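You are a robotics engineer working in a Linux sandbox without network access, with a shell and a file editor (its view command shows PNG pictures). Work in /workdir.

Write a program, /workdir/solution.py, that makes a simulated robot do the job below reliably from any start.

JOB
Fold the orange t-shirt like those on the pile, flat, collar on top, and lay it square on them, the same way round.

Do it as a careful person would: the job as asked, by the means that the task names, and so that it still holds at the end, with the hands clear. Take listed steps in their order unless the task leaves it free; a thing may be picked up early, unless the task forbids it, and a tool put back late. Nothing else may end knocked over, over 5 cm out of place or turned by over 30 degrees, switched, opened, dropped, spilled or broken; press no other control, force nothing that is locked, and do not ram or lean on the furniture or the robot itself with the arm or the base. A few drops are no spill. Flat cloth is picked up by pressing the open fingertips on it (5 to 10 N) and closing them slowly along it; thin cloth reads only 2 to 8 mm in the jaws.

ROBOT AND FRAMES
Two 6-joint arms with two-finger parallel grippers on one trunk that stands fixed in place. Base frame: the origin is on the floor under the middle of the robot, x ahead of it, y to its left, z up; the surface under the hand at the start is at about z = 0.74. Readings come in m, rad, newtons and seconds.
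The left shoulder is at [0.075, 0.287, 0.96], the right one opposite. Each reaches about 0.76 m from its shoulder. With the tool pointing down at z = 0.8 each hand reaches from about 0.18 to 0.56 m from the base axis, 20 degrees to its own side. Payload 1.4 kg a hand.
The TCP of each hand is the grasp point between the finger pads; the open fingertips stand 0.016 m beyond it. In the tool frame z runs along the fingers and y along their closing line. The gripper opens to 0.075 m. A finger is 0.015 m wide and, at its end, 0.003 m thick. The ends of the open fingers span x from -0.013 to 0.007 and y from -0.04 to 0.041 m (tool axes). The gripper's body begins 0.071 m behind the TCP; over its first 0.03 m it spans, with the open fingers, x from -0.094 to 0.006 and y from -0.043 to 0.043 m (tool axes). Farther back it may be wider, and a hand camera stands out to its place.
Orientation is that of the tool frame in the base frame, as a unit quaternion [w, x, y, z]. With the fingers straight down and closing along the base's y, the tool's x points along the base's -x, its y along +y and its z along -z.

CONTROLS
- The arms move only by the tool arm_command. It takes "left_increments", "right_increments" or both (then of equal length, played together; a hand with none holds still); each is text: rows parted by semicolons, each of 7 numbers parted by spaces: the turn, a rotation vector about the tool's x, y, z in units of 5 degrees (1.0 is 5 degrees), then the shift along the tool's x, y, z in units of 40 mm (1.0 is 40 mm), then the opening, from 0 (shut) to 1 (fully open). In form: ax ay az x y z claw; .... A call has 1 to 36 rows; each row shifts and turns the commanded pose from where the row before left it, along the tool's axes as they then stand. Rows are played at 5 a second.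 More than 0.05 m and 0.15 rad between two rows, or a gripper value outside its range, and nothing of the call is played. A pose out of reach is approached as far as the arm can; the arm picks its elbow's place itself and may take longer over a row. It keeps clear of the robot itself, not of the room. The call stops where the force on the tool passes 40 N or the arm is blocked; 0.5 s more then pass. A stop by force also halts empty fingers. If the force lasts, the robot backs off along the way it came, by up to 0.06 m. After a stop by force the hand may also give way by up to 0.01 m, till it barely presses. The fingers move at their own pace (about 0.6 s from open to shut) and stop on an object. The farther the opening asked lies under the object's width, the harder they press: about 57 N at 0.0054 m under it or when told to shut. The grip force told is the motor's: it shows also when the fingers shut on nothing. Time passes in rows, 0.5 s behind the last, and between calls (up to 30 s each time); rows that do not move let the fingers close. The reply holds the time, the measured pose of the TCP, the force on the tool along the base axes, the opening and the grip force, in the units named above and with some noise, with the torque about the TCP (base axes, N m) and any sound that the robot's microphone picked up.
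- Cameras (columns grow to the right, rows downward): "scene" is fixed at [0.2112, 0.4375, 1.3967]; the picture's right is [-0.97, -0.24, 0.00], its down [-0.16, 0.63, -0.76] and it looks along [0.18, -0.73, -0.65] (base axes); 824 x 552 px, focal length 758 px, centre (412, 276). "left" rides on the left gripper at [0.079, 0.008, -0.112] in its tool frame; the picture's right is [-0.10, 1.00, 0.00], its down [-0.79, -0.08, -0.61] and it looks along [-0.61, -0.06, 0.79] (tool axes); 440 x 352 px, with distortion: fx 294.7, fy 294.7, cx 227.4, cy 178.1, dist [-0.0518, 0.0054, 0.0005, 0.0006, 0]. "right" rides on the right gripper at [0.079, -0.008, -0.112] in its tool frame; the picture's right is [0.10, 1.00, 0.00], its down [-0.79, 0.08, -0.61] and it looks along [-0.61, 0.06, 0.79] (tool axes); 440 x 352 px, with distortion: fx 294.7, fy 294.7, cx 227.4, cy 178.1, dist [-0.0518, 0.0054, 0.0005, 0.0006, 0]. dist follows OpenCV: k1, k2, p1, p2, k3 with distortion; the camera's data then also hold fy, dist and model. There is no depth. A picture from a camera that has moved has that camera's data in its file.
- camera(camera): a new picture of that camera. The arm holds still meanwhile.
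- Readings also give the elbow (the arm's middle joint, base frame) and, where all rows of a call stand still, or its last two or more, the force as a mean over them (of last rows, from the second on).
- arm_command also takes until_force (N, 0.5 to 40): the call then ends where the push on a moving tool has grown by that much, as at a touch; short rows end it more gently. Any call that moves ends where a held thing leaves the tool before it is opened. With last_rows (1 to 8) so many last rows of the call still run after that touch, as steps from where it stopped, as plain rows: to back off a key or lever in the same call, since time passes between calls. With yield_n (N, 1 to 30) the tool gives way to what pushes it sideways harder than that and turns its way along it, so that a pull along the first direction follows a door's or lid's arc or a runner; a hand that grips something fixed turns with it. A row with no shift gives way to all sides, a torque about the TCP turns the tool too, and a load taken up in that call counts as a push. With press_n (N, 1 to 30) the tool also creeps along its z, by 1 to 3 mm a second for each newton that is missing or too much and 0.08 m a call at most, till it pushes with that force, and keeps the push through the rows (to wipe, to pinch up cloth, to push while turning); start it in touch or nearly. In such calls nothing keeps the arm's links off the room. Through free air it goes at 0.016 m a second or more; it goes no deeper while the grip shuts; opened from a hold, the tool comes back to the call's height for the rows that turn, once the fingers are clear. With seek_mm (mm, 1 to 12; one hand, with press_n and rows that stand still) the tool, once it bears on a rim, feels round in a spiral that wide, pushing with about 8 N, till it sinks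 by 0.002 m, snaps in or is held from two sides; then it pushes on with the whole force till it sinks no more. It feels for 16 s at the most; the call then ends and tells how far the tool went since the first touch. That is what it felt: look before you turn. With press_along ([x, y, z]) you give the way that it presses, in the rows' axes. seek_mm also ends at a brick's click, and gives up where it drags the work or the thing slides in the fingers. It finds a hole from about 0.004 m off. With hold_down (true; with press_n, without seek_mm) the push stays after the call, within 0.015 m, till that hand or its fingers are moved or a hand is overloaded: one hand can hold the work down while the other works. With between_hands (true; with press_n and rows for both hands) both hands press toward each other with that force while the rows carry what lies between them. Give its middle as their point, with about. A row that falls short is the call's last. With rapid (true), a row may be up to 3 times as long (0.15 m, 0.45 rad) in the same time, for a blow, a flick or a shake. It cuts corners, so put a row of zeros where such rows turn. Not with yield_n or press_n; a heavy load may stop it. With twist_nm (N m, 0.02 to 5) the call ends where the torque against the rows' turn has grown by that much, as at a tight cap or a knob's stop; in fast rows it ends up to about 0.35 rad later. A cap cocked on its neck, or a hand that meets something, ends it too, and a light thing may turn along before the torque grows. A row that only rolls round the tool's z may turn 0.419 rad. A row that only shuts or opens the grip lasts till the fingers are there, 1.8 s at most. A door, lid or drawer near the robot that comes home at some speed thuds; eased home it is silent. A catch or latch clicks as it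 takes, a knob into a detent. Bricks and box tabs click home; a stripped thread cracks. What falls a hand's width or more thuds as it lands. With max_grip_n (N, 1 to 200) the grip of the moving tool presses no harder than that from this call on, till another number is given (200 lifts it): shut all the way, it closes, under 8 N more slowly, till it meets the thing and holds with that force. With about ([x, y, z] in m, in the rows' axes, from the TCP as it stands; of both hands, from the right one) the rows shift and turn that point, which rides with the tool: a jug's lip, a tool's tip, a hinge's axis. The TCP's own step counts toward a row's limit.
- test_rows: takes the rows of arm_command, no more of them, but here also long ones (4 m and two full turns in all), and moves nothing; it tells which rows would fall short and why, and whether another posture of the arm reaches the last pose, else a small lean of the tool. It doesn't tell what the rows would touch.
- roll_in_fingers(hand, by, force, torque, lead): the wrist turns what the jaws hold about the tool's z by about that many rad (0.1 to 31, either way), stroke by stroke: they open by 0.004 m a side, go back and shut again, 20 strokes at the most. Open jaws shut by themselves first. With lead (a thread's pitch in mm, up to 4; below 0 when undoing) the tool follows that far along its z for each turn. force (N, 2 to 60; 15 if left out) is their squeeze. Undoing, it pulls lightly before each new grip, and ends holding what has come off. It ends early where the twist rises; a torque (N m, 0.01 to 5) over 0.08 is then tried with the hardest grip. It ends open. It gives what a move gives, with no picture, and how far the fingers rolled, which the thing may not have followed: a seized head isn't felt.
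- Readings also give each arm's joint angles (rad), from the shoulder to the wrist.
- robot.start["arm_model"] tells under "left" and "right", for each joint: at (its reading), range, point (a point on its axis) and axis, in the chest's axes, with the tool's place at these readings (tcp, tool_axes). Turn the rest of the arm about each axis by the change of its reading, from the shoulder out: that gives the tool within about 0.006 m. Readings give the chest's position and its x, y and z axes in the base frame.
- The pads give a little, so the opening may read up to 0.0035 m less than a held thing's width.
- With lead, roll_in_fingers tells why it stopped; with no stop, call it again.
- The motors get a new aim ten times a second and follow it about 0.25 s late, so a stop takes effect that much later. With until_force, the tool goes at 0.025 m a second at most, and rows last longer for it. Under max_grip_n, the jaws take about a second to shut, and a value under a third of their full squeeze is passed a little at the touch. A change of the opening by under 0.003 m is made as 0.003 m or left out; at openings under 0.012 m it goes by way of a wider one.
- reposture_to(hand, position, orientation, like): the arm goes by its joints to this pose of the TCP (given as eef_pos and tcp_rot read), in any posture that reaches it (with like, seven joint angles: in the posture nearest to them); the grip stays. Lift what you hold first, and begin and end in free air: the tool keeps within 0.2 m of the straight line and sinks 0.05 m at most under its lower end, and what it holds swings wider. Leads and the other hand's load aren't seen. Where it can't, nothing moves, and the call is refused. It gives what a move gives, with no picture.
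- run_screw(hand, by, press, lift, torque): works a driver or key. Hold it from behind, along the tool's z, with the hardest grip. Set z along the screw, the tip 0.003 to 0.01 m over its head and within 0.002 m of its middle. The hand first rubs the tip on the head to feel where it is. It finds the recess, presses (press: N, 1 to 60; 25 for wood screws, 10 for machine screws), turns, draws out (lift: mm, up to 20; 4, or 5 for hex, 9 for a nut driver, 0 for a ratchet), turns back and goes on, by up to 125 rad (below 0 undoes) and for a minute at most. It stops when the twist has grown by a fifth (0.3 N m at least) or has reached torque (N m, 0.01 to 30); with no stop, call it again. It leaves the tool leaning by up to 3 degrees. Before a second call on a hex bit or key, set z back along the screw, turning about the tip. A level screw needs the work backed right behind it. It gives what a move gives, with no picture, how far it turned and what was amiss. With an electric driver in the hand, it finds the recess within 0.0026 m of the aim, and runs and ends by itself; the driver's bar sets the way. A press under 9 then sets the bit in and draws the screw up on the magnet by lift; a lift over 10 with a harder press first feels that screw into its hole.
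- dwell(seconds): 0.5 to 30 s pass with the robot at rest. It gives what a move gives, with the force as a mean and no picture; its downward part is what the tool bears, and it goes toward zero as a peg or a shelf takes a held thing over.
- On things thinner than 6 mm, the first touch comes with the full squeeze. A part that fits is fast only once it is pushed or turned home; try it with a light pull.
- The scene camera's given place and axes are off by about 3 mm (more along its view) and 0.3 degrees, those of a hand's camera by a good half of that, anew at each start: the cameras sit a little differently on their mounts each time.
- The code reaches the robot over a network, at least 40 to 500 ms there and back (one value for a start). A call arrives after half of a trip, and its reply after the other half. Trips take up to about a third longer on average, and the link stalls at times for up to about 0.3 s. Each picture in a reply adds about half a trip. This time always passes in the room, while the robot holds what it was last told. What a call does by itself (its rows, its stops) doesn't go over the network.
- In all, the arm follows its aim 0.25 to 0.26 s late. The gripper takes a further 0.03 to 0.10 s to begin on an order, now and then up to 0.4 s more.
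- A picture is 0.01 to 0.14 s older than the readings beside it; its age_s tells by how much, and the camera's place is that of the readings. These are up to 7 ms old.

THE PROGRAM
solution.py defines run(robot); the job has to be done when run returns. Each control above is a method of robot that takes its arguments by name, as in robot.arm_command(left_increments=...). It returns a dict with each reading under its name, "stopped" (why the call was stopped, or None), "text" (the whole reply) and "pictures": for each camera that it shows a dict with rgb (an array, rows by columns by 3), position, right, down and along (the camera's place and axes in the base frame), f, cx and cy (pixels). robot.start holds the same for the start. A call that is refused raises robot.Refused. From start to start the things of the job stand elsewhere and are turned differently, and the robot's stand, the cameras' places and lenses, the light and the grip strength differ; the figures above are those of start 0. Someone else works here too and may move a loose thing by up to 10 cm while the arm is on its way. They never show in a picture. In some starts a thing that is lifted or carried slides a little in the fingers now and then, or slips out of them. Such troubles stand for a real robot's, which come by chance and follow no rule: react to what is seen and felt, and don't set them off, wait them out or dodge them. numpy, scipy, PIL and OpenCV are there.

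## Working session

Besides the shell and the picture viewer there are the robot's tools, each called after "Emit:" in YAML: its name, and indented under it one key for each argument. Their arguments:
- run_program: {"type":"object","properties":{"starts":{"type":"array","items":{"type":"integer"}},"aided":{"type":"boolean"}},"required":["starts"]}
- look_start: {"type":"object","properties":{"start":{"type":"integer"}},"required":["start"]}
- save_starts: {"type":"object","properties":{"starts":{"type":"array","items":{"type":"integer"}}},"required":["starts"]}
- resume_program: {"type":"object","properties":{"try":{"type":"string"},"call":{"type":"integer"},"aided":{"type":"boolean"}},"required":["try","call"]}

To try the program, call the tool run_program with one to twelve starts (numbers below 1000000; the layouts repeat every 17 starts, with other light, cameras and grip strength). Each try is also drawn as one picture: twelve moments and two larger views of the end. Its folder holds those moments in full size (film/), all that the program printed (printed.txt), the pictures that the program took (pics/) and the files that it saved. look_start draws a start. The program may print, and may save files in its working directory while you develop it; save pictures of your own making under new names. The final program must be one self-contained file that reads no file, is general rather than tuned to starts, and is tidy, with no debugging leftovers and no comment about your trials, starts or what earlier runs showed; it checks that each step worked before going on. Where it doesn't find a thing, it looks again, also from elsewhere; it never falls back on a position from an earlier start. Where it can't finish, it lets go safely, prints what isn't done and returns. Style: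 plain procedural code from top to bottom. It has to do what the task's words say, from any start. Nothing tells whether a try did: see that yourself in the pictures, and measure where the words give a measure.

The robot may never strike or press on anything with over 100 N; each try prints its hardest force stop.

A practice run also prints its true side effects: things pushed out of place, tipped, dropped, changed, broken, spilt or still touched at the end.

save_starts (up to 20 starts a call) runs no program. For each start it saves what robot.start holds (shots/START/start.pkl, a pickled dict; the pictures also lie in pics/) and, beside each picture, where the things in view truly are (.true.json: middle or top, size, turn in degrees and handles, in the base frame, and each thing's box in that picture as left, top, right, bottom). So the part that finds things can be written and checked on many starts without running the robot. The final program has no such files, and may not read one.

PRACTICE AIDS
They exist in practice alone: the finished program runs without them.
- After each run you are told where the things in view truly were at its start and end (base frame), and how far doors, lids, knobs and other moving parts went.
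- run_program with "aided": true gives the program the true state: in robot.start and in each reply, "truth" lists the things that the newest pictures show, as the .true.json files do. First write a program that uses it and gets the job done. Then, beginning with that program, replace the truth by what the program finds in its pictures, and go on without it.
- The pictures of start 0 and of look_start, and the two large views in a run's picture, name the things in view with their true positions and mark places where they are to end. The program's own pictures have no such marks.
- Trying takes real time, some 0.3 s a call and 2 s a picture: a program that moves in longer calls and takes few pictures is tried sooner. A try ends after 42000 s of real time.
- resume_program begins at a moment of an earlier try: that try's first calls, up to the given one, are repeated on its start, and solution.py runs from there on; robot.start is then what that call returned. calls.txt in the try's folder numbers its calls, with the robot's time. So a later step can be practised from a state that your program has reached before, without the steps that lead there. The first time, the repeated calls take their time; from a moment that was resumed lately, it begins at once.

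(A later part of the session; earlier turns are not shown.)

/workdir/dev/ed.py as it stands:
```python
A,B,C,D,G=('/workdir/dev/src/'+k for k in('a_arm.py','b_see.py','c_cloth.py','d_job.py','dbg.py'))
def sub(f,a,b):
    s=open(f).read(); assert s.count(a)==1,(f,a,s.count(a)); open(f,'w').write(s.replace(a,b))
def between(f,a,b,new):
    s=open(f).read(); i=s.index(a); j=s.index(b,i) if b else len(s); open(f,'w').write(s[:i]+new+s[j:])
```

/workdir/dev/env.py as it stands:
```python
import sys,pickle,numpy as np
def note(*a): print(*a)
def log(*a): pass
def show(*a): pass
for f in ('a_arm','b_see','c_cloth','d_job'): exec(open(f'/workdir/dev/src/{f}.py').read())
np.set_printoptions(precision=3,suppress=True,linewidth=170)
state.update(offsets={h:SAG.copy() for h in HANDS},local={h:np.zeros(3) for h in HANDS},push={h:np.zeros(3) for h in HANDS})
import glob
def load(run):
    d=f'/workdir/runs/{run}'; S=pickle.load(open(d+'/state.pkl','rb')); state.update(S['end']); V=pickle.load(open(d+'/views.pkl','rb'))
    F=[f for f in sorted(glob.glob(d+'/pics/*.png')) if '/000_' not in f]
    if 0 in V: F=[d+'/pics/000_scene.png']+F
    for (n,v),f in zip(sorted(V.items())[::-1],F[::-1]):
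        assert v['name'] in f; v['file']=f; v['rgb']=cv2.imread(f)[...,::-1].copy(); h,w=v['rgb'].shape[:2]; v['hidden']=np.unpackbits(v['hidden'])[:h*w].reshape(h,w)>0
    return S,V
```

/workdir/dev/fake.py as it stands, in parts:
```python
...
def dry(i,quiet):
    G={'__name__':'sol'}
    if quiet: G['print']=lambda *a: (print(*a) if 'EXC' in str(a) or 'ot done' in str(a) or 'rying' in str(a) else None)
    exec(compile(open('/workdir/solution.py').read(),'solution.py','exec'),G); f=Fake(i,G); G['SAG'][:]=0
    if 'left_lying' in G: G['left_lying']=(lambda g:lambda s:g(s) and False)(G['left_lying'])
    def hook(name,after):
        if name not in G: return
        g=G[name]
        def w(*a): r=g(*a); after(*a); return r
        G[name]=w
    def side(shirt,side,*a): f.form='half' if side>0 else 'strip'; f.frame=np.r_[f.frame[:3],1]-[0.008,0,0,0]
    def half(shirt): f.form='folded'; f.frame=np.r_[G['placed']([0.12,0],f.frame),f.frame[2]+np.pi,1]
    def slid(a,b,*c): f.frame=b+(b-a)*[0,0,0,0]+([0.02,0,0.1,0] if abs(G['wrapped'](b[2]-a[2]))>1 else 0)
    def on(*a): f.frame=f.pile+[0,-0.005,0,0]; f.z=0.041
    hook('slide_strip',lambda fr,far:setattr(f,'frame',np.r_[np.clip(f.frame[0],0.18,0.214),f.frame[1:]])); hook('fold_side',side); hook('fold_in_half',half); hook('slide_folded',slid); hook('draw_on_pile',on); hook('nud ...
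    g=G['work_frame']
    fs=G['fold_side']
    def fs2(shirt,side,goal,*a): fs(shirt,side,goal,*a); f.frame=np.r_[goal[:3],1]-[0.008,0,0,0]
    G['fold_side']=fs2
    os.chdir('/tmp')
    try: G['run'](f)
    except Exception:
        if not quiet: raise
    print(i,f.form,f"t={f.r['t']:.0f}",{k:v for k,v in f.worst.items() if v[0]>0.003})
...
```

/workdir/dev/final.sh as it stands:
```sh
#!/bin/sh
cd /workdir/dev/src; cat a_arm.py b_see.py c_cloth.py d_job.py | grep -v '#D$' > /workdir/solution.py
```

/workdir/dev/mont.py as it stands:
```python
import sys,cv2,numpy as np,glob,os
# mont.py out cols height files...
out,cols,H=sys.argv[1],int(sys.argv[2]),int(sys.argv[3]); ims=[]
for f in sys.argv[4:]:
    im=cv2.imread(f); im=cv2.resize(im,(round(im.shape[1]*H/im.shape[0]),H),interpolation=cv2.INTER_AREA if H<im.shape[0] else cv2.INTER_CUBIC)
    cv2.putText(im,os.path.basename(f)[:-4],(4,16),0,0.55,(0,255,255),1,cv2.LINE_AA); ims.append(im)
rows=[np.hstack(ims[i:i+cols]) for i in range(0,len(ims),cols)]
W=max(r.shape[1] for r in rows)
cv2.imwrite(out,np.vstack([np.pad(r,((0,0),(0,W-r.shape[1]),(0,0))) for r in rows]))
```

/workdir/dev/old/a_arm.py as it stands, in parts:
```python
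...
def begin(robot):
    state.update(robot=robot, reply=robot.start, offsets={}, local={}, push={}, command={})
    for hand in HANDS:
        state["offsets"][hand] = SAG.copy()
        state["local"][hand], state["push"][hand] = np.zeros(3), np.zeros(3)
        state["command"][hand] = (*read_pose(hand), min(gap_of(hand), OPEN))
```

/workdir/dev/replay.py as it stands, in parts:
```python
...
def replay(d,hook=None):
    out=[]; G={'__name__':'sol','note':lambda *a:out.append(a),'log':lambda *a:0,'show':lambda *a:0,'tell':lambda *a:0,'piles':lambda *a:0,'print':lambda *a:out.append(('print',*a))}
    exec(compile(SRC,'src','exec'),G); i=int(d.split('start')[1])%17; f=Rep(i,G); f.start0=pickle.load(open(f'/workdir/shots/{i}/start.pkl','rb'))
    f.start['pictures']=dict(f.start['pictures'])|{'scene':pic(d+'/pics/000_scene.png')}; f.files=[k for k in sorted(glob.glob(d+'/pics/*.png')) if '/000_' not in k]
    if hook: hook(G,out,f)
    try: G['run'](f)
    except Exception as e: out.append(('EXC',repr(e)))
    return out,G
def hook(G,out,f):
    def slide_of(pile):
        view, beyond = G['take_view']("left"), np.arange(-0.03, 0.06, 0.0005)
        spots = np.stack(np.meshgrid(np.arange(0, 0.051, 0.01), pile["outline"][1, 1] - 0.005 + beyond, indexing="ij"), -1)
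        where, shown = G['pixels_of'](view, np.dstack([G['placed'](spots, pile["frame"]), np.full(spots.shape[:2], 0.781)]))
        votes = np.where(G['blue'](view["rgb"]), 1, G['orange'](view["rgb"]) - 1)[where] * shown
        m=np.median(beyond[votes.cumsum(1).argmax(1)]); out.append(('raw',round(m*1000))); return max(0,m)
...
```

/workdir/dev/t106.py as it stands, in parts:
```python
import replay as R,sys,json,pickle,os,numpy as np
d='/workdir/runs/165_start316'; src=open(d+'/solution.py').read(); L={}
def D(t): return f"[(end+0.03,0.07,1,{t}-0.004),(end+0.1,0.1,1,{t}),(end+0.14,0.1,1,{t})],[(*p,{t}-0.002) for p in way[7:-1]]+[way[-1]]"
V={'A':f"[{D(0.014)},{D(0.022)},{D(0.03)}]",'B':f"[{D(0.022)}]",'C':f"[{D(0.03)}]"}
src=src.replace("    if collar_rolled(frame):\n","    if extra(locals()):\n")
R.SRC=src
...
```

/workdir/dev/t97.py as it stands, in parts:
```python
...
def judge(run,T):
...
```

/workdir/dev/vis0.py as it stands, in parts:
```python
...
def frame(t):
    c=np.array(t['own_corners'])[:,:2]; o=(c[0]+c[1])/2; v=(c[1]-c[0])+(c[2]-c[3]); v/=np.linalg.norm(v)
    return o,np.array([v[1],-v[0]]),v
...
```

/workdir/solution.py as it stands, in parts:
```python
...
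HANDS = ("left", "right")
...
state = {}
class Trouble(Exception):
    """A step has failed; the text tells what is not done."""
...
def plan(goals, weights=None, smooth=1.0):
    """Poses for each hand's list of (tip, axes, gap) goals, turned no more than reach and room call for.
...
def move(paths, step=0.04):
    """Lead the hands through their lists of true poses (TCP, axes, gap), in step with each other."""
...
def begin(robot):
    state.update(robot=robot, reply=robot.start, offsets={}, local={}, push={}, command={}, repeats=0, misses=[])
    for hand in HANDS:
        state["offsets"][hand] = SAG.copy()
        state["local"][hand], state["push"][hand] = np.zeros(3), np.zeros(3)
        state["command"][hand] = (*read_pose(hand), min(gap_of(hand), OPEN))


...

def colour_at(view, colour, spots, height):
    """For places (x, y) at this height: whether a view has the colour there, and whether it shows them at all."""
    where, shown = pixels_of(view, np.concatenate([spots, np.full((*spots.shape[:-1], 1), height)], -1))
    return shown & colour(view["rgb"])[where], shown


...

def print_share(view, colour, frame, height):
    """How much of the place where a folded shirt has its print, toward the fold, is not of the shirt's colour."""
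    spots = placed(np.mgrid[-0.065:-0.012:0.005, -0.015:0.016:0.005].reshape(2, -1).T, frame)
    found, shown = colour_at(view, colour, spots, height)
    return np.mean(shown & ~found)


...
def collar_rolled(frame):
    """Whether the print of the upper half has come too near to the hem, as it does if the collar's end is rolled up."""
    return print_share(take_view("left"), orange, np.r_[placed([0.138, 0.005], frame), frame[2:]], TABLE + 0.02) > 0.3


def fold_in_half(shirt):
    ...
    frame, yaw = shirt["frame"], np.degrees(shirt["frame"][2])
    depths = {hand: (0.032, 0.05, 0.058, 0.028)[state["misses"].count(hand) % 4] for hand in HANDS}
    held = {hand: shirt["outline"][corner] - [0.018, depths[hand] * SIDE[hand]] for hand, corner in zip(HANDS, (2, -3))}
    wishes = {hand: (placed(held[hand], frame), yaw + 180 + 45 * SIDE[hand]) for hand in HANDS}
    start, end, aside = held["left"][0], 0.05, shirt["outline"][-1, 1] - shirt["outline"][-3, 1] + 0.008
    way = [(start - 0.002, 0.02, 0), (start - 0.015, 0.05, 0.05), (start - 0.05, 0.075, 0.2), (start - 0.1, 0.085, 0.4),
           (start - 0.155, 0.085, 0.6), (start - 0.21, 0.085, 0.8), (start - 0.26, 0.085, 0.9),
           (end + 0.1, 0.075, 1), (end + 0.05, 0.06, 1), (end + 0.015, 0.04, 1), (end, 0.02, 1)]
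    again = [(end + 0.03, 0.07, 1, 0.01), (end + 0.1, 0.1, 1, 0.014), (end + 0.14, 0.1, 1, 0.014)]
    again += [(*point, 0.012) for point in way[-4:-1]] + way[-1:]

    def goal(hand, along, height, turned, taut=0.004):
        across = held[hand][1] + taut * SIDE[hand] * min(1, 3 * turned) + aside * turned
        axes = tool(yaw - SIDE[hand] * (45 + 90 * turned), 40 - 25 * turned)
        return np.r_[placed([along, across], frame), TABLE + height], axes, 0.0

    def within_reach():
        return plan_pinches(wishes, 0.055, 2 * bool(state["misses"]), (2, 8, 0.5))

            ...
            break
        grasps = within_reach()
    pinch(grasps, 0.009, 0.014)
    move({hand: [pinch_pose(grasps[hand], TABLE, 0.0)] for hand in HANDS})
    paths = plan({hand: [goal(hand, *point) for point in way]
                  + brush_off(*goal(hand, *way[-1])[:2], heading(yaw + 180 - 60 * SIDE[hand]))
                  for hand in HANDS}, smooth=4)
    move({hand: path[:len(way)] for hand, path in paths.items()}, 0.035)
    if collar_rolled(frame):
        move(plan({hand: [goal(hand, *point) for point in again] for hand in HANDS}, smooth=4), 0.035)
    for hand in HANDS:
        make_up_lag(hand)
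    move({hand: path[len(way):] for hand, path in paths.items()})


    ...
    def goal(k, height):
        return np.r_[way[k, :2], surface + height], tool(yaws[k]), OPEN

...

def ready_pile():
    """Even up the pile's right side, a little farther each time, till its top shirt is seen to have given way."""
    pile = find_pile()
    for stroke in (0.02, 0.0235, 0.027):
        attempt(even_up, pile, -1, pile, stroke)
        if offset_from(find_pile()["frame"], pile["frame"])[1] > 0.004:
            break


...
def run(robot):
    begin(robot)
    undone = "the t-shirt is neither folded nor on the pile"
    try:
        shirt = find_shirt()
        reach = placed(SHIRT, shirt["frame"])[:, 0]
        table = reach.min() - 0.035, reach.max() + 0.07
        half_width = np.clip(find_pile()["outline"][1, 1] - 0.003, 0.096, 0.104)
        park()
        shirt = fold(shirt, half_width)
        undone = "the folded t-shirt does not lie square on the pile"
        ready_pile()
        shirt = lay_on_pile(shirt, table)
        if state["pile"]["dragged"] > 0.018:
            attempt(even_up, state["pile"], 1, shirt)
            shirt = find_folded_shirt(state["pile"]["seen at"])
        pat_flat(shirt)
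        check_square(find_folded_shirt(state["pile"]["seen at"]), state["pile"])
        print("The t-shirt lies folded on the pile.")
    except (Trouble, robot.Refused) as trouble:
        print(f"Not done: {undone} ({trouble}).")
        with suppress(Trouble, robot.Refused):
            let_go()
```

View /tmp/m.png

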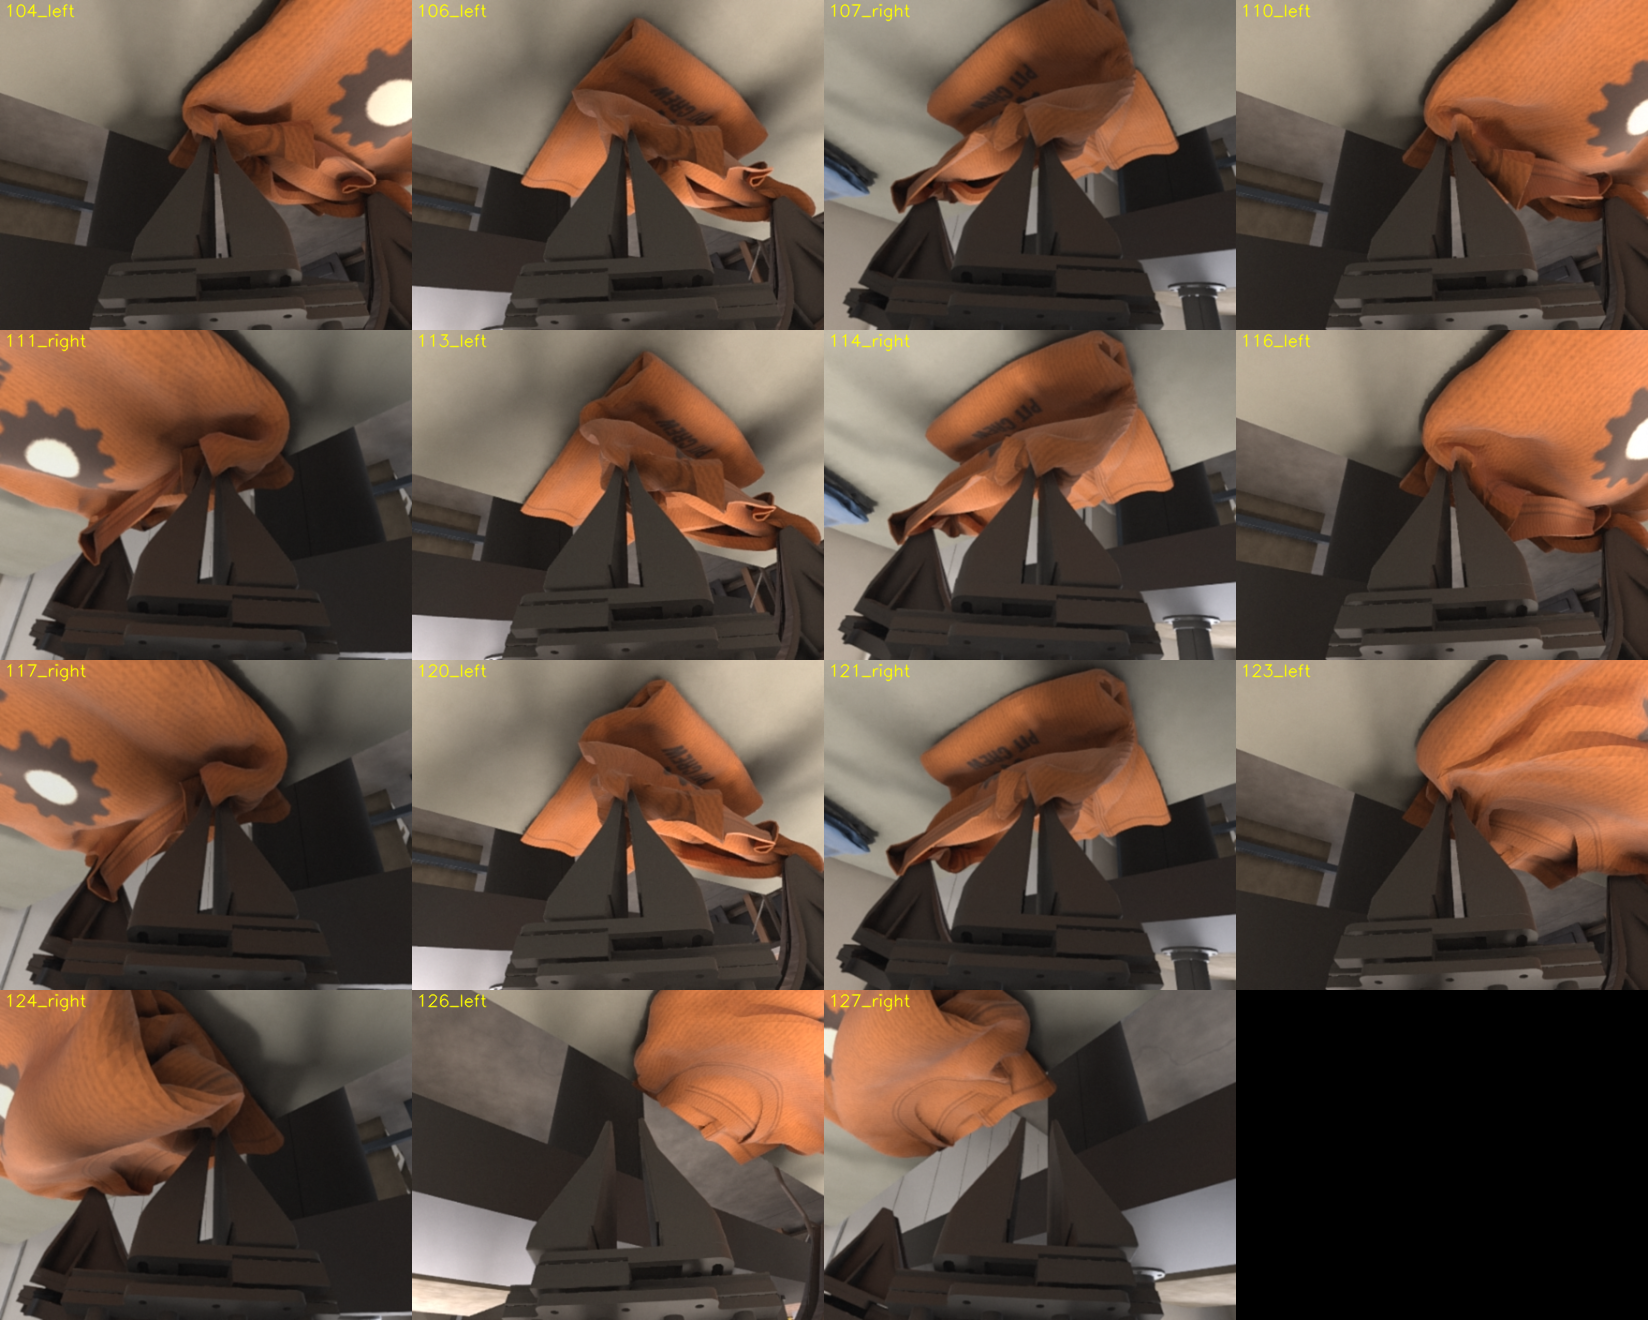

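```bash
cd /workdir/dev; python3 t106.py C; cat > t107.py <<'E'
import replay as R,sys,numpy as np
d='/workdir/runs/165_start316'; R.SRC=open(d+'/solution.py').read()
def hook(G,out,f):
    def rolled(frame):
        for p in sys.argv[1:]:
            f.files.insert(0,p); v=G['take_view']('left'); row=''
            for a in np.arange(0.06,0.16,0.005):
                fo,sh=G['colour_at'](v,G['orange'],G['placed'](np.c_[np.full(7,a),np.arange(-0.01,0.021,0.005)],frame),0.76); row+=str(int(np.sum(sh&~fo))) if sh.any() else '.'
            print(p[-30:],row,G['print_share'](v,G['orange'],np.r_[G['placed']([0.138,0.005],frame),frame[2:]],0.76).round(2))
        raise SystemError
    G['collar_rolled']=rolled
R.replay(d,hook)
E
```

```text
(no output)
```

Emit:
resume_program:
  try: "165_start316"
  call: 80

```text
start 316: the program ran to its end; ended at 169 s after 9 calls; force stops 0; side effects: none; picture: runs/167_start316/film.png
truly, at the start (base frame, m): orange t-shirt middle [0.523, -0.108, 0.742], its own corners (two of the hem, then the upper outer ends) [[0.249, -0.268, 0.742], [0.279, 0.095, 0.742], [0.672, 0.155, 0.743], [0.627, -0.392, 0.742]], the middle of its top edge [0.746, -0.126, 0.742], 100% lying open; folded blue t-shirt middle [0.535, 0.381, 0.771], turned -108.0 degrees; folded grey t-shirt middle [0.535, 0.38, 0.75], turned -109.0 degrees
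truly, at the end (base frame, m): orange t-shirt middle [0.314, -0.007, 0.754], its own corners (two of the hem, then the upper outer ends) [[0.216, -0.003, 0.755], [0.222, -0.007, 0.749], [0.253, -0.049, 0.754], [0.28, -0.004, 0.749]], the middle of its top edge [0.223, 0.0, 0.755], 25% lying open; folded blue t-shirt middle [0.535, 0.381, 0.771], turned -108.0 degrees; folded grey t-shirt middle [0.535, 0.38, 0.75], turned -109.0 degrees
162.4 [([0.4096, 0.0982, 0.8579], 0.0023, [-3.1, -5.0, 0.5]), ([0.4223, -0.0823, 0.8637], 0.0031, [-2.4, 3.6, -0.6])]
165.1 [([0.2634, 0.0827, 0.7784], 0.0023, [-0.5, 0.7, 2.0]), ([0.2771, -0.0767, 0.7855], 0.0031, [0.0, 0.9, 1.2])]
167.9 [([0.2493, 0.1209, 0.8441], 0.0144, [-0.4, -0.3, -2.0]), ([0.2604, -0.1104, 0.8508], 0.014, [0.8, 1.3, -1.5])]
```

```bash
cd /workdir/runs; cp ../dev/old/final_165.py ../solution.py; python3 /workdir/dev/mont.py /tmp/m.png 4 330 $(ls 167_start316/pics/*.png | grep -v '/000'); cd ../dev; python3 t107.py /workdir/runs/166_start316/pics/{104,110,116,123}_left.png /workdir/runs/167_start316/pics/1*_left.png
```

```text
166_start316/pics/104_left.png 0000002577777642.... 0.58
166_start316/pics/110_left.png 0000002125467432.... 0.39
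166_start316/pics/116_left.png 0000000033366321.... 0.29
166_start316/pics/123_left.png 000000000000000..... 0.0
167_start316/pics/105_left.png 0000002577777642.... 0.57
167_start316/pics/107_left.png ..................00 0.0
167_start316/pics/110_left.png 000000022555641..... 0.39
167_start316/pics/113_left.png 0000000013532....... 0.17
```

View /tmp/m.png

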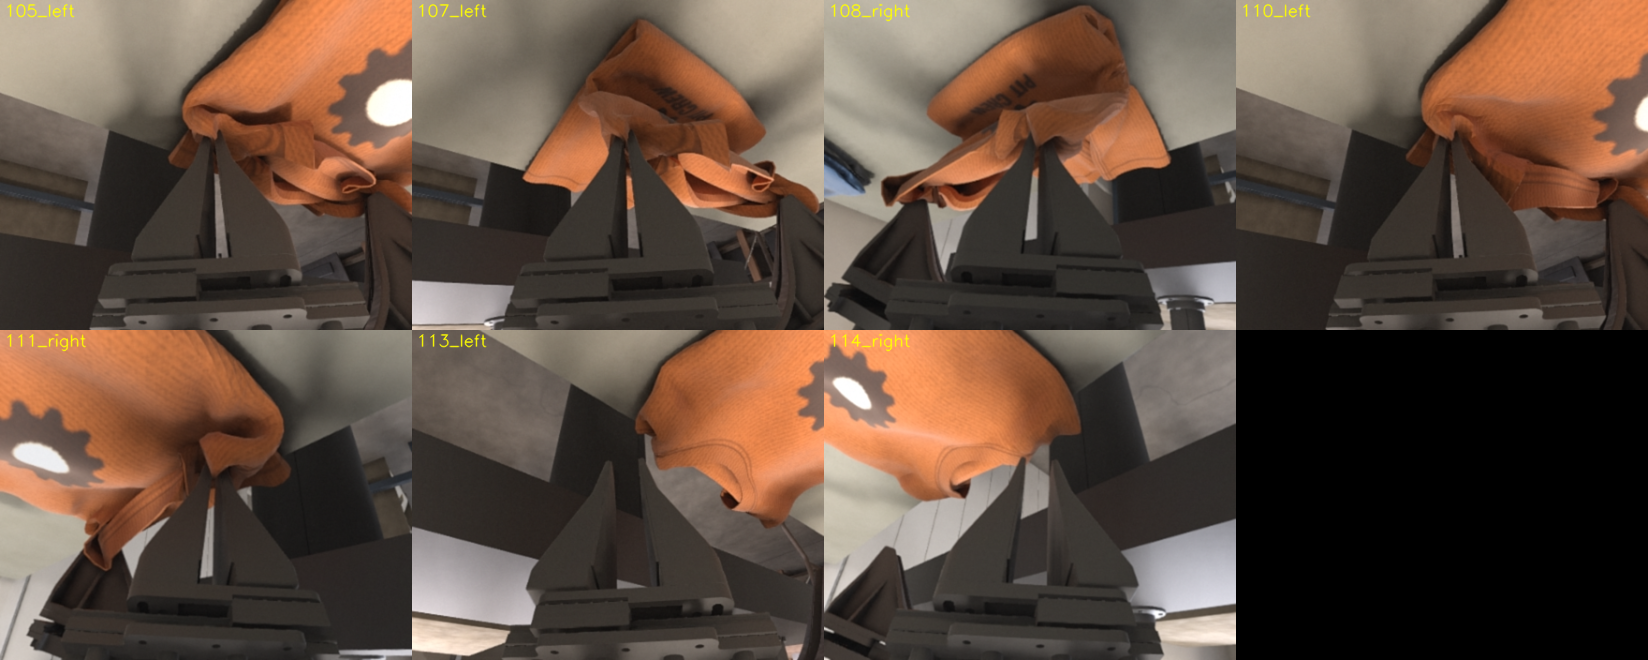

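```bash
cd /workdir/dev; cat > /tmp/e.py <<'E'
from ed import *
sub(D,"TABLE + 0.02) > 0.3\n","TABLE + 0.02) > 0.2\n")
sub(D,'''    again = [(end + 0.03, 0.07, 1, 0.01), (end + 0.1, 0.1, 1, 0.014), (end + 0.14, 0.1, 1, 0.014)]
    again += [(*point, 0.012) for point in way[-4:-1]] + way[-1:]
''','''    again = [(end + 0.03, 0.07, 1), (end + 0.1, 0.1, 1), (end + 0.14, 0.1, 1)] + way[-4:-1]
''')
sub(D,'''    if collar_rolled(frame):
        move(plan({hand: [goal(hand, *point) for point in again] for hand in HANDS}, smooth=4), 0.035)
''','''    state["rolled"] = collar_rolled(frame)
    for taut in (0.018, 0.029, 0.029):
        if state["rolled"]:
            move(plan({hand: [goal(hand, *point, taut) for point in again] + [goal(hand, *way[-1])]
                       for hand in HANDS}, smooth=4), 0.035)
            state["rolled"] = collar_rolled(frame)
''')
sub(D,'''        print("The t-shirt lies folded on the pile.")''','''        if state["rolled"]:
            undone = "the t-shirt lies on the pile, but its collar may be rolled up"
            raise Trouble("it was not seen to turn over")
        print("The t-shirt lies folded on the pile.")''')
sub(A,'''    state.update(robot=robot, reply=robot.start, offsets={}, local={}, push={}, command={}, repeats=0, misses=[])
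''','''    state.update(robot=robot, reply=robot.start, offsets={}, local={}, push={}, command={})
    state.update(repeats=0, misses=[], rolled=False)
''')
E
PYTHONPATH=.:$PYTHONPATH python3 /tmp/e.py; ./final.sh; cat > t108.py <<'E'
import replay as R
d='/workdir/runs/165_start316'; R.SRC=open('/workdir/solution.py').read()
def hook(G,out,f):
    i=f.files.index(d+'/pics/103_left.png'); f.files[i+1:i+1]=['/workdir/runs/166_start316/pics/%d_left.png'%k for k in (110,116,123)]
    c=G['collar_rolled']
    def r(fr): v=c(fr); print(f.last[-12:],v); return v
    G['collar_rolled']=r
    def stop(): print('rolled',G['state']['rolled']); raise SystemError
    G['ready_pile']=stop
print(R.replay(d,hook)[0])
E
python3 t108.py & python3 fake.py 0 10; wait; cp ../solution.py old/final_168.py; cp -r src old/src_168; grep -c '#D' ../solution.py; awk 'length>121' ../solution.py; diff old/final_165.py ../solution.py
```

```text
103_left.png True
110_left.png True
116_left.png True
123_left.png False
rolled False
[('EXC', 'SystemError()')]
0 folded t=266 {}
10 folded t=279 {'r1': (0.004, 0)}
0
322c322,323
<     state.update(robot=robot, reply=robot.start, offsets={}, local={}, push={}, command={}, repeats=0, misses=[])
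---
>     state.update(robot=robot, reply=robot.start, offsets={}, local={}, push={}, command={})
>     state.update(repeats=0, misses=[], rolled=False)
921c922
<     return print_share(take_view("left"), orange, np.r_[placed([0.138, 0.005], frame), frame[2:]], TABLE + 0.02) > 0.3
---
>     return print_share(take_view("left"), orange, np.r_[placed([0.138, 0.005], frame), frame[2:]], TABLE + 0.02) > 0.2
939,940c940
<     again = [(end + 0.03, 0.07, 1, 0.01), (end + 0.1, 0.1, 1, 0.014), (end + 0.14, 0.1, 1, 0.014)]
<     again += [(*point, 0.012) for point in way[-4:-1]] + way[-1:]
---
>     again = [(end + 0.03, 0.07, 1), (end + 0.1, 0.1, 1), (end + 0.14, 0.1, 1)] + way[-4:-1]
965,966c965,970
<     if collar_rolled(frame):
<         move(plan({hand: [goal(hand, *point) for point in again] for hand in HANDS}, smooth=4), 0.035)
---
>     state["rolled"] = collar_rolled(frame)
>     for taut in (0.018, 0.029, 0.029):
>         if state["rolled"]:
>             move(plan({hand: [goal(hand, *point, taut) for point in again] + [goal(hand, *way[-1])]
>                        for hand in HANDS}, smooth=4), 0.035)
>             state["rolled"] = collar_rolled(frame)
1251a1256,1258
>         if state["rolled"]:
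>             undone = "the t-shirt lies on the pile, but its collar may be rolled up"
>             raise Trouble("it was not seen to turn over")
```

Emit:
run_program:
  starts: [333,326,318,319,320,321,322,327,329,330,343,350]

```text
start 333: the program ran to its end; ended at 278 s after 151 calls; force stops 0; side effects: none; picture: runs/168_start333/film.png
truly, at the start (base frame, m): orange t-shirt middle [0.523, -0.108, 0.742], its own corners (two of the hem, then the upper outer ends) [[0.249, -0.268, 0.742], [0.279, 0.095, 0.742], [0.672, 0.155, 0.743], [0.627, -0.392, 0.742]], the middle of its top edge [0.746, -0.126, 0.742], 100% lying open; folded blue t-shirt middle [0.535, 0.381, 0.771], turned -108.0 degrees; folded grey t-shirt middle [0.535, 0.38, 0.75], turned -109.0 degrees
truly, at the end (base frame, m): orange t-shirt middle [0.536, 0.383, 0.793], its own corners (two of the hem, then the upper outer ends) [[0.65, 0.377, 0.788], [0.648, 0.331, 0.789], [0.591, 0.436, 0.798], [0.555, 0.344, 0.79]], the middle of its top edge [0.647, 0.382, 0.794], 26% lying open; folded blue t-shirt middle [0.537, 0.402, 0.771], turned -108.0 degrees; folded grey t-shirt middle [0.536, 0.381, 0.75], turned -109.0 degrees
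The t-shirt lies folded on the pile.

start 326: the program ran to its end; ended at 282 s after 142 calls; force stops 0; side effects: none; picture: runs/168_start326/film.png
truly, at the start (base frame, m): orange t-shirt middle [0.514, -0.114, 0.742], its own corners (two of the hem, then the upper outer ends) [[0.252, -0.293, 0.742], [0.257, 0.071, 0.742], [0.644, 0.158, 0.743], [0.637, -0.39, 0.743]], the middle of its top edge [0.738, -0.117, 0.742], 100% lying open; folded blue t-shirt middle [0.501, 0.345, 0.771], turned -96.0 degrees; folded grey t-shirt middle [0.502, 0.341, 0.75], turned -97.0 degrees
truly, at the end (base frame, m): orange t-shirt middle [0.494, 0.351, 0.795], its own corners (two of the hem, then the upper outer ends) [[0.597, 0.344, 0.797], [0.602, 0.327, 0.793], [0.521, 0.381, 0.798], [0.478, 0.339, 0.79]], the middle of its top edge [0.602, 0.326, 0.796], 24% lying open; folded blue t-shirt middle [0.501, 0.346, 0.771], turned -95.0 degrees; folded grey t-shirt middle [0.502, 0.341, 0.75], turned -97.0 degrees
The t-shirt lies folded on the pile.

start 318: the program ran to its end; ended at 250 s after 134 calls; force stops 0; side effects: none; picture: runs/168_start318/film.png
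truly, at the start (base frame, m): orange t-shirt middle [0.462, -0.022, 0.742], its own corners (two of the hem, then the upper outer ends) [[0.199, -0.201, 0.742], [0.205, 0.164, 0.743], [0.593, 0.25, 0.743], [0.584, -0.299, 0.743]], the middle of its top edge [0.686, -0.026, 0.742], 100% lying open; folded blue t-shirt middle [0.442, 0.472, 0.771], turned -91.0 degrees; folded grey t-shirt middle [0.442, 0.472, 0.75], turned -93.0 degrees
truly, at the end (base frame, m): orange t-shirt middle [0.435, 0.475, 0.794], its own corners (two of the hem, then the upper outer ends) [[0.544, 0.499, 0.789], [0.531, 0.504, 0.787], [0.483, 0.528, 0.799], [0.456, 0.428, 0.79]], the middle of its top edge [0.546, 0.466, 0.793], 25% lying open; folded blue t-shirt middle [0.442, 0.476, 0.771], turned -91.0 degrees; folded grey t-shirt middle [0.442, 0.472, 0.75], turned -93.0 degrees
The t-shirt lies folded on the pile.

start 319: the program ran to its end; ended at 342 s after 157 calls; force stops 0; side effects: none; picture: runs/168_start319/film.png
truly, at the start (base frame, m): orange t-shirt middle [0.542, -0.135, 0.742], its own corners (two of the hem, then the upper outer ends) [[0.253, -0.266, 0.742], [0.321, 0.093, 0.743], [0.717, 0.111, 0.742], [0.615, -0.428, 0.743]], the middle of its top edge [0.762, -0.177, 0.742], 100% lying open; folded blue t-shirt middle [0.427, 0.36, 0.771], turned -117.0 degrees; folded grey t-shirt middle [0.428, 0.365, 0.75], turned -118.0 degrees
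truly, at the end (base frame, m): orange t-shirt middle [0.429, 0.362, 0.794], its own corners (two of the hem, then the upper outer ends) [[0.508, 0.32, 0.795], [0.506, 0.289, 0.789], [0.503, 0.4, 0.799], [0.436, 0.331, 0.79]], the middle of its top edge [0.521, 0.289, 0.777], 26% lying open; folded blue t-shirt middle [0.42, 0.367, 0.771], turned -122.0 degrees; folded grey t-shirt middle [0.424, 0.361, 0.75], turned -120.0 degrees
The t-shirt lies folded on the pile.

start 320: the program ran to its end; ended at 243 s after 133 calls; force stops 0; side effects: none; picture: runs/168_start320/film.png
truly, at the start (base frame, m): orange t-shirt middle [0.443, -0.125, 0.742], its own corners (two of the hem, then the upper outer ends) [[0.194, -0.322, 0.742], [0.173, 0.043, 0.743], [0.554, 0.157, 0.743], [0.585, -0.391, 0.743]], the middle of its top edge [0.667, -0.112, 0.742], 100% lying open; folded blue t-shirt middle [0.461, 0.351, 0.771], turned -99.0 degrees; folded grey t-shirt middle [0.462, 0.345, 0.75], turned -100.0 degrees
truly, at the end (base frame, m): orange t-shirt middle [0.452, 0.357, 0.794], its own corners (two of the hem, then the upper outer ends) [[0.558, 0.349, 0.799], [0.562, 0.336, 0.797], [0.509, 0.415, 0.795], [0.444, 0.316, 0.79]], the middle of its top edge [0.549, 0.328, 0.798], 24% lying open; folded blue t-shirt middle [0.462, 0.354, 0.771], turned -99.0 degrees
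The t-shirt lies folded on the pile.

start 321: the program ran to its end; ended at 372 s after 159 calls; force stops 0; side effects: none; picture: runs/168_start321/film.png
truly, at the start (base frame, m): orange t-shirt middle [0.493, -0.005, 0.742], its own corners (two of the hem, then the upper outer ends) [[0.231, -0.184, 0.742], [0.236, 0.181, 0.743], [0.624, 0.267, 0.743], [0.616, -0.282, 0.743]], the middle of its top edge [0.717, -0.009, 0.742], 100% lying open; folded blue t-shirt middle [0.515, 0.451, 0.771], turned -72.0 degrees; folded grey t-shirt middle [0.517, 0.458, 0.75], turned -74.0 degrees
truly, at the end (base frame, m): orange t-shirt middle [0.508, 0.428, 0.793], its own corners (two of the hem, then the upper outer ends) [[0.61, 0.486, 0.793], [0.629, 0.465, 0.793], [0.531, 0.493, 0.797], [0.512, 0.4, 0.79]], the middle of its top edge [0.603, 0.463, 0.791], 26% lying open; folded blue t-shirt middle [0.503, 0.453, 0.771], turned -72.0 degrees; folded grey t-shirt middle [0.513, 0.458, 0.75], turned -73.0 degrees
The t-shirt lies folded on the pile.

start 322: the program ran to its end; ended at 252 s after 135 calls; force stops 0; side effects: none; picture: runs/168_start322/film.png
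truly, at the start (base frame, m): orange t-shirt middle [0.457, -0.112, 0.742], its own corners (two of the hem, then the upper outer ends) [[0.193, -0.289, 0.742], [0.201, 0.075, 0.742], [0.589, 0.159, 0.743], [0.578, -0.389, 0.742]], the middle of its top edge [0.681, -0.117, 0.742], 100% lying open; folded blue t-shirt middle [0.356, 0.334, 0.771], turned -98.0 degrees; folded grey t-shirt middle [0.357, 0.328, 0.75], turned -100.0 degrees
truly, at the end (base frame, m): orange t-shirt middle [0.351, 0.342, 0.795], its own corners (two of the hem, then the upper outer ends) [[0.46, 0.339, 0.799], [0.462, 0.335, 0.792], [0.387, 0.379, 0.795], [0.356, 0.304, 0.79]], the middle of its top edge [0.447, 0.319, 0.796], 24% lying open; folded blue t-shirt middle [0.358, 0.338, 0.771], turned -99.0 degrees; folded grey t-shirt middle [0.357, 0.329, 0.75], turned -100.0 degrees
The t-shirt lies folded on the pile.

start 327: the program ran to its end; ended at 286 s after 140 calls; force stops 0; side effects: none; picture: runs/168_start327/film.png
truly, at the start (base frame, m): orange t-shirt middle [0.507, 0.004, 0.742], its own corners (two of the hem, then the upper outer ends) [[0.251, -0.184, 0.742], [0.243, 0.18, 0.743], [0.628, 0.281, 0.743], [0.64, -0.268, 0.743]], the middle of its top edge [0.731, 0.009, 0.742], 100% lying open; folded blue t-shirt middle [0.45, 0.527, 0.771], turned -87.0 degrees; folded grey t-shirt middle [0.453, 0.53, 0.75], turned -88.0 degrees
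truly, at the end (base frame, m): orange t-shirt middle [0.447, 0.539, 0.793], its own corners (two of the hem, then the upper outer ends) [[0.564, 0.588, 0.792], [0.572, 0.552, 0.796], [0.473, 0.582, 0.796], [0.435, 0.516, 0.79]], the middle of its top edge [0.549, 0.551, 0.793], 26% lying open; folded blue t-shirt middle [0.449, 0.537, 0.771], turned -87.0 degrees; folded grey t-shirt middle [0.453, 0.531, 0.75], turned -88.0 degrees
The t-shirt lies folded on the pile.

start 329: the program ran to its end; ended at 249 s after 138 calls; force stops 0; side effects: none; picture: runs/168_start329/film.png
truly, at the start (base frame, m): orange t-shirt middle [0.501, -0.103, 0.742], its own corners (two of the hem, then the upper outer ends) [[0.242, -0.287, 0.742], [0.24, 0.078, 0.743], [0.626, 0.172, 0.743], [0.629, -0.377, 0.743]], the middle of its top edge [0.725, -0.102, 0.742], 100% lying open
truly, at the end (base frame, m): orange t-shirt middle [0.526, 0.384, 0.794], its own corners (two of the hem, then the upper outer ends) [[0.632, 0.35, 0.791], [0.624, 0.325, 0.791], [0.575, 0.422, 0.804], [0.51, 0.402, 0.794]], the middle of its top edge [0.627, 0.337, 0.793], 25% lying open; folded blue t-shirt middle [0.531, 0.38, 0.771], turned -116.0 degrees; folded grey t-shirt middle [0.527, 0.38, 0.75], turned -116.0 degrees
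The t-shirt lies folded on the pile.

start 330: the program ran to its end; ended at 249 s after 138 calls; force stops 0; side effects: none; picture: runs/168_start330/film.png
truly, at the start (base frame, m): orange t-shirt middle [0.456, -0.009, 0.742], its own corners (two of the hem, then the upper outer ends) [[0.211, -0.21, 0.742], [0.183, 0.154, 0.742], [0.562, 0.275, 0.743], [0.603, -0.273, 0.743]], the middle of its top edge [0.679, 0.008, 0.742], 100% lying open; folded blue t-shirt middle [0.435, 0.427, 0.771], turned -89.0 degrees; folded grey t-shirt middle [0.435, 0.429, 0.75], turned -90.0 degrees
truly, at the end (base frame, m): orange t-shirt middle [0.431, 0.436, 0.794], its own corners (two of the hem, then the upper outer ends) [[0.538, 0.471, 0.788], [0.557, 0.433, 0.795], [0.463, 0.494, 0.803], [0.426, 0.414, 0.801]], the middle of its top edge [0.539, 0.446, 0.789], 25% lying open; folded blue t-shirt middle [0.43, 0.447, 0.771], turned -86.0 degrees; folded grey t-shirt middle [0.435, 0.431, 0.75], turned -90.0 degrees
The t-shirt lies folded on the pile.

start 343: the program ran to its end; ended at 300 s after 153 calls; force stops 0; side effects: none; picture: runs/168_start343/film.png
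truly, at the start (base frame, m): orange t-shirt middle [0.514, -0.114, 0.742], its own corners (two of the hem, then the upper outer ends) [[0.252, -0.293, 0.742], [0.257, 0.071, 0.742], [0.644, 0.158, 0.743], [0.637, -0.39, 0.743]], the middle of its top edge [0.738, -0.117, 0.742], 100% lying open; folded blue t-shirt middle [0.501, 0.345, 0.771], turned -96.0 degrees; folded grey t-shirt middle [0.502, 0.341, 0.75], turned -97.0 degrees
truly, at the end (base frame, m): orange t-shirt middle [0.491, 0.351, 0.794], its own corners (two of the hem, then the upper outer ends) [[0.589, 0.345, 0.792], [0.593, 0.33, 0.795], [0.532, 0.378, 0.798], [0.468, 0.348, 0.789]], the middle of its top edge [0.605, 0.344, 0.783], 26% lying open; folded blue t-shirt middle [0.502, 0.347, 0.771], turned -96.0 degrees
The t-shirt lies folded on the pile.

start 350: the program ran to its end; ended at 337 s after 167 calls; force stops 0; side effects: none; picture: runs/168_start350/film.png
truly, at the start (base frame, m): orange t-shirt middle [0.523, -0.108, 0.742], its own corners (two of the hem, then the upper outer ends) [[0.249, -0.268, 0.742], [0.279, 0.095, 0.742], [0.672, 0.155, 0.743], [0.627, -0.392, 0.742]], the middle of its top edge [0.746, -0.126, 0.742], 100% lying open; folded blue t-shirt middle [0.535, 0.381, 0.771], turned -108.0 degrees; folded grey t-shirt middle [0.535, 0.38, 0.75], turned -109.0 degrees
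truly, at the end (base frame, m): orange t-shirt middle [0.533, 0.395, 0.795], its own corners (two of the hem, then the upper outer ends) [[0.628, 0.383, 0.787], [0.631, 0.333, 0.79], [0.577, 0.381, 0.787], [0.54, 0.412, 0.786]], the middle of its top edge [0.634, 0.349, 0.792], 28% lying open; folded blue t-shirt middle [0.538, 0.386, 0.771], turned -109.0 degrees; folded grey t-shirt middle [0.536, 0.38, 0.75], turned -109.0 degrees
Trying again: the right hand has no hold of the shirt.
The t-shirt lies folded on the pile.
```

```bash
cd /workdir/dev; cmp ../solution.py old/final_168.py && echo same; python3 fin2.py /tmp/f.png 380 '168*'; cat > /tmp/j.py <<'E'
import t97
t97.judge(168,{333:((.537,.402,-108),(.536,.381,-109)),326:((.501,.346,-95),(.502,.341,-97)),318:((.442,.476,-91),(.442,.472,-93)),319:((.42,.367,-122),(.424,.361,-120)),320:((.462,.354,-99),(.462,.346,-100)),321:((.503,.453,-72),(.513,.458,-73)),322:((.358,.338,-99),(.357,.329,-100)),327:((.449,.537,-87),(.453,.531,-88)),329:((.531,.38,-116),(.527,.38,-116)),330:((.43,.447,-86),(.435,.431,-90)),343:((.502,.347,-96),(.502,.342,-97)),350:((.538,.386,-109),(.536,.38,-109))})
E
PYTHONPATH=.:$PYTHONPATH timeout 200 python3 /tmp/j.py
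```

```text
same
333 edges(fold,right,top,left) vs blue [ 14 -20  25  -4] vs grey [ 8 -1 20 17] size diff [11 16]
326 edges(fold,right,top,left) vs blue [-4  4  3  5] vs grey [-5 10 -1  8] size diff [7 1]
318 edges(fold,right,top,left) vs blue [-7 -5  4 -2] vs grey [-9 -4  5  5] size diff [11  3]
319 edges(fold,right,top,left) vs blue [10 -4 16 -1] vs grey [ 3 -4 10  1] size diff [6 3]
320 edges(fold,right,top,left) vs blue [-4  5 -1 -9] vs grey [-6 13 -1  0] size diff [  3 -14]
321 edges(fold,right,top,left) vs blue [  5 -25   8 -25] vs grey [ -6 -29  -2 -26] size diff [3 0]
322 edges(fold,right,top,left) vs blue [-1  4  2  4] vs grey [-2 13  2 14] size diff [3 0]
327 edges(fold,right,top,left) vs blue [-2 -5 13 10] vs grey [-7  0 10 17] size diff [15 15]
329 edges(fold,right,top,left) vs blue [-2  5  6  4] vs grey [2 7 9 6] size diff [ 8 -1]
330 edges(fold,right,top,left) vs blue [  7 -12  14  -5] vs grey [-2 -3 12 14] size diff [7 7]
343 edges(fold,right,top,left) vs blue [-5 -1  4  4] vs grey [-6  6  4  9] size diff [9 5]
350 edges(fold,right,top,left) vs blue [ -1 -17   0  18] vs grey [ -1 -11   0  24] size diff [ 1 35]
```

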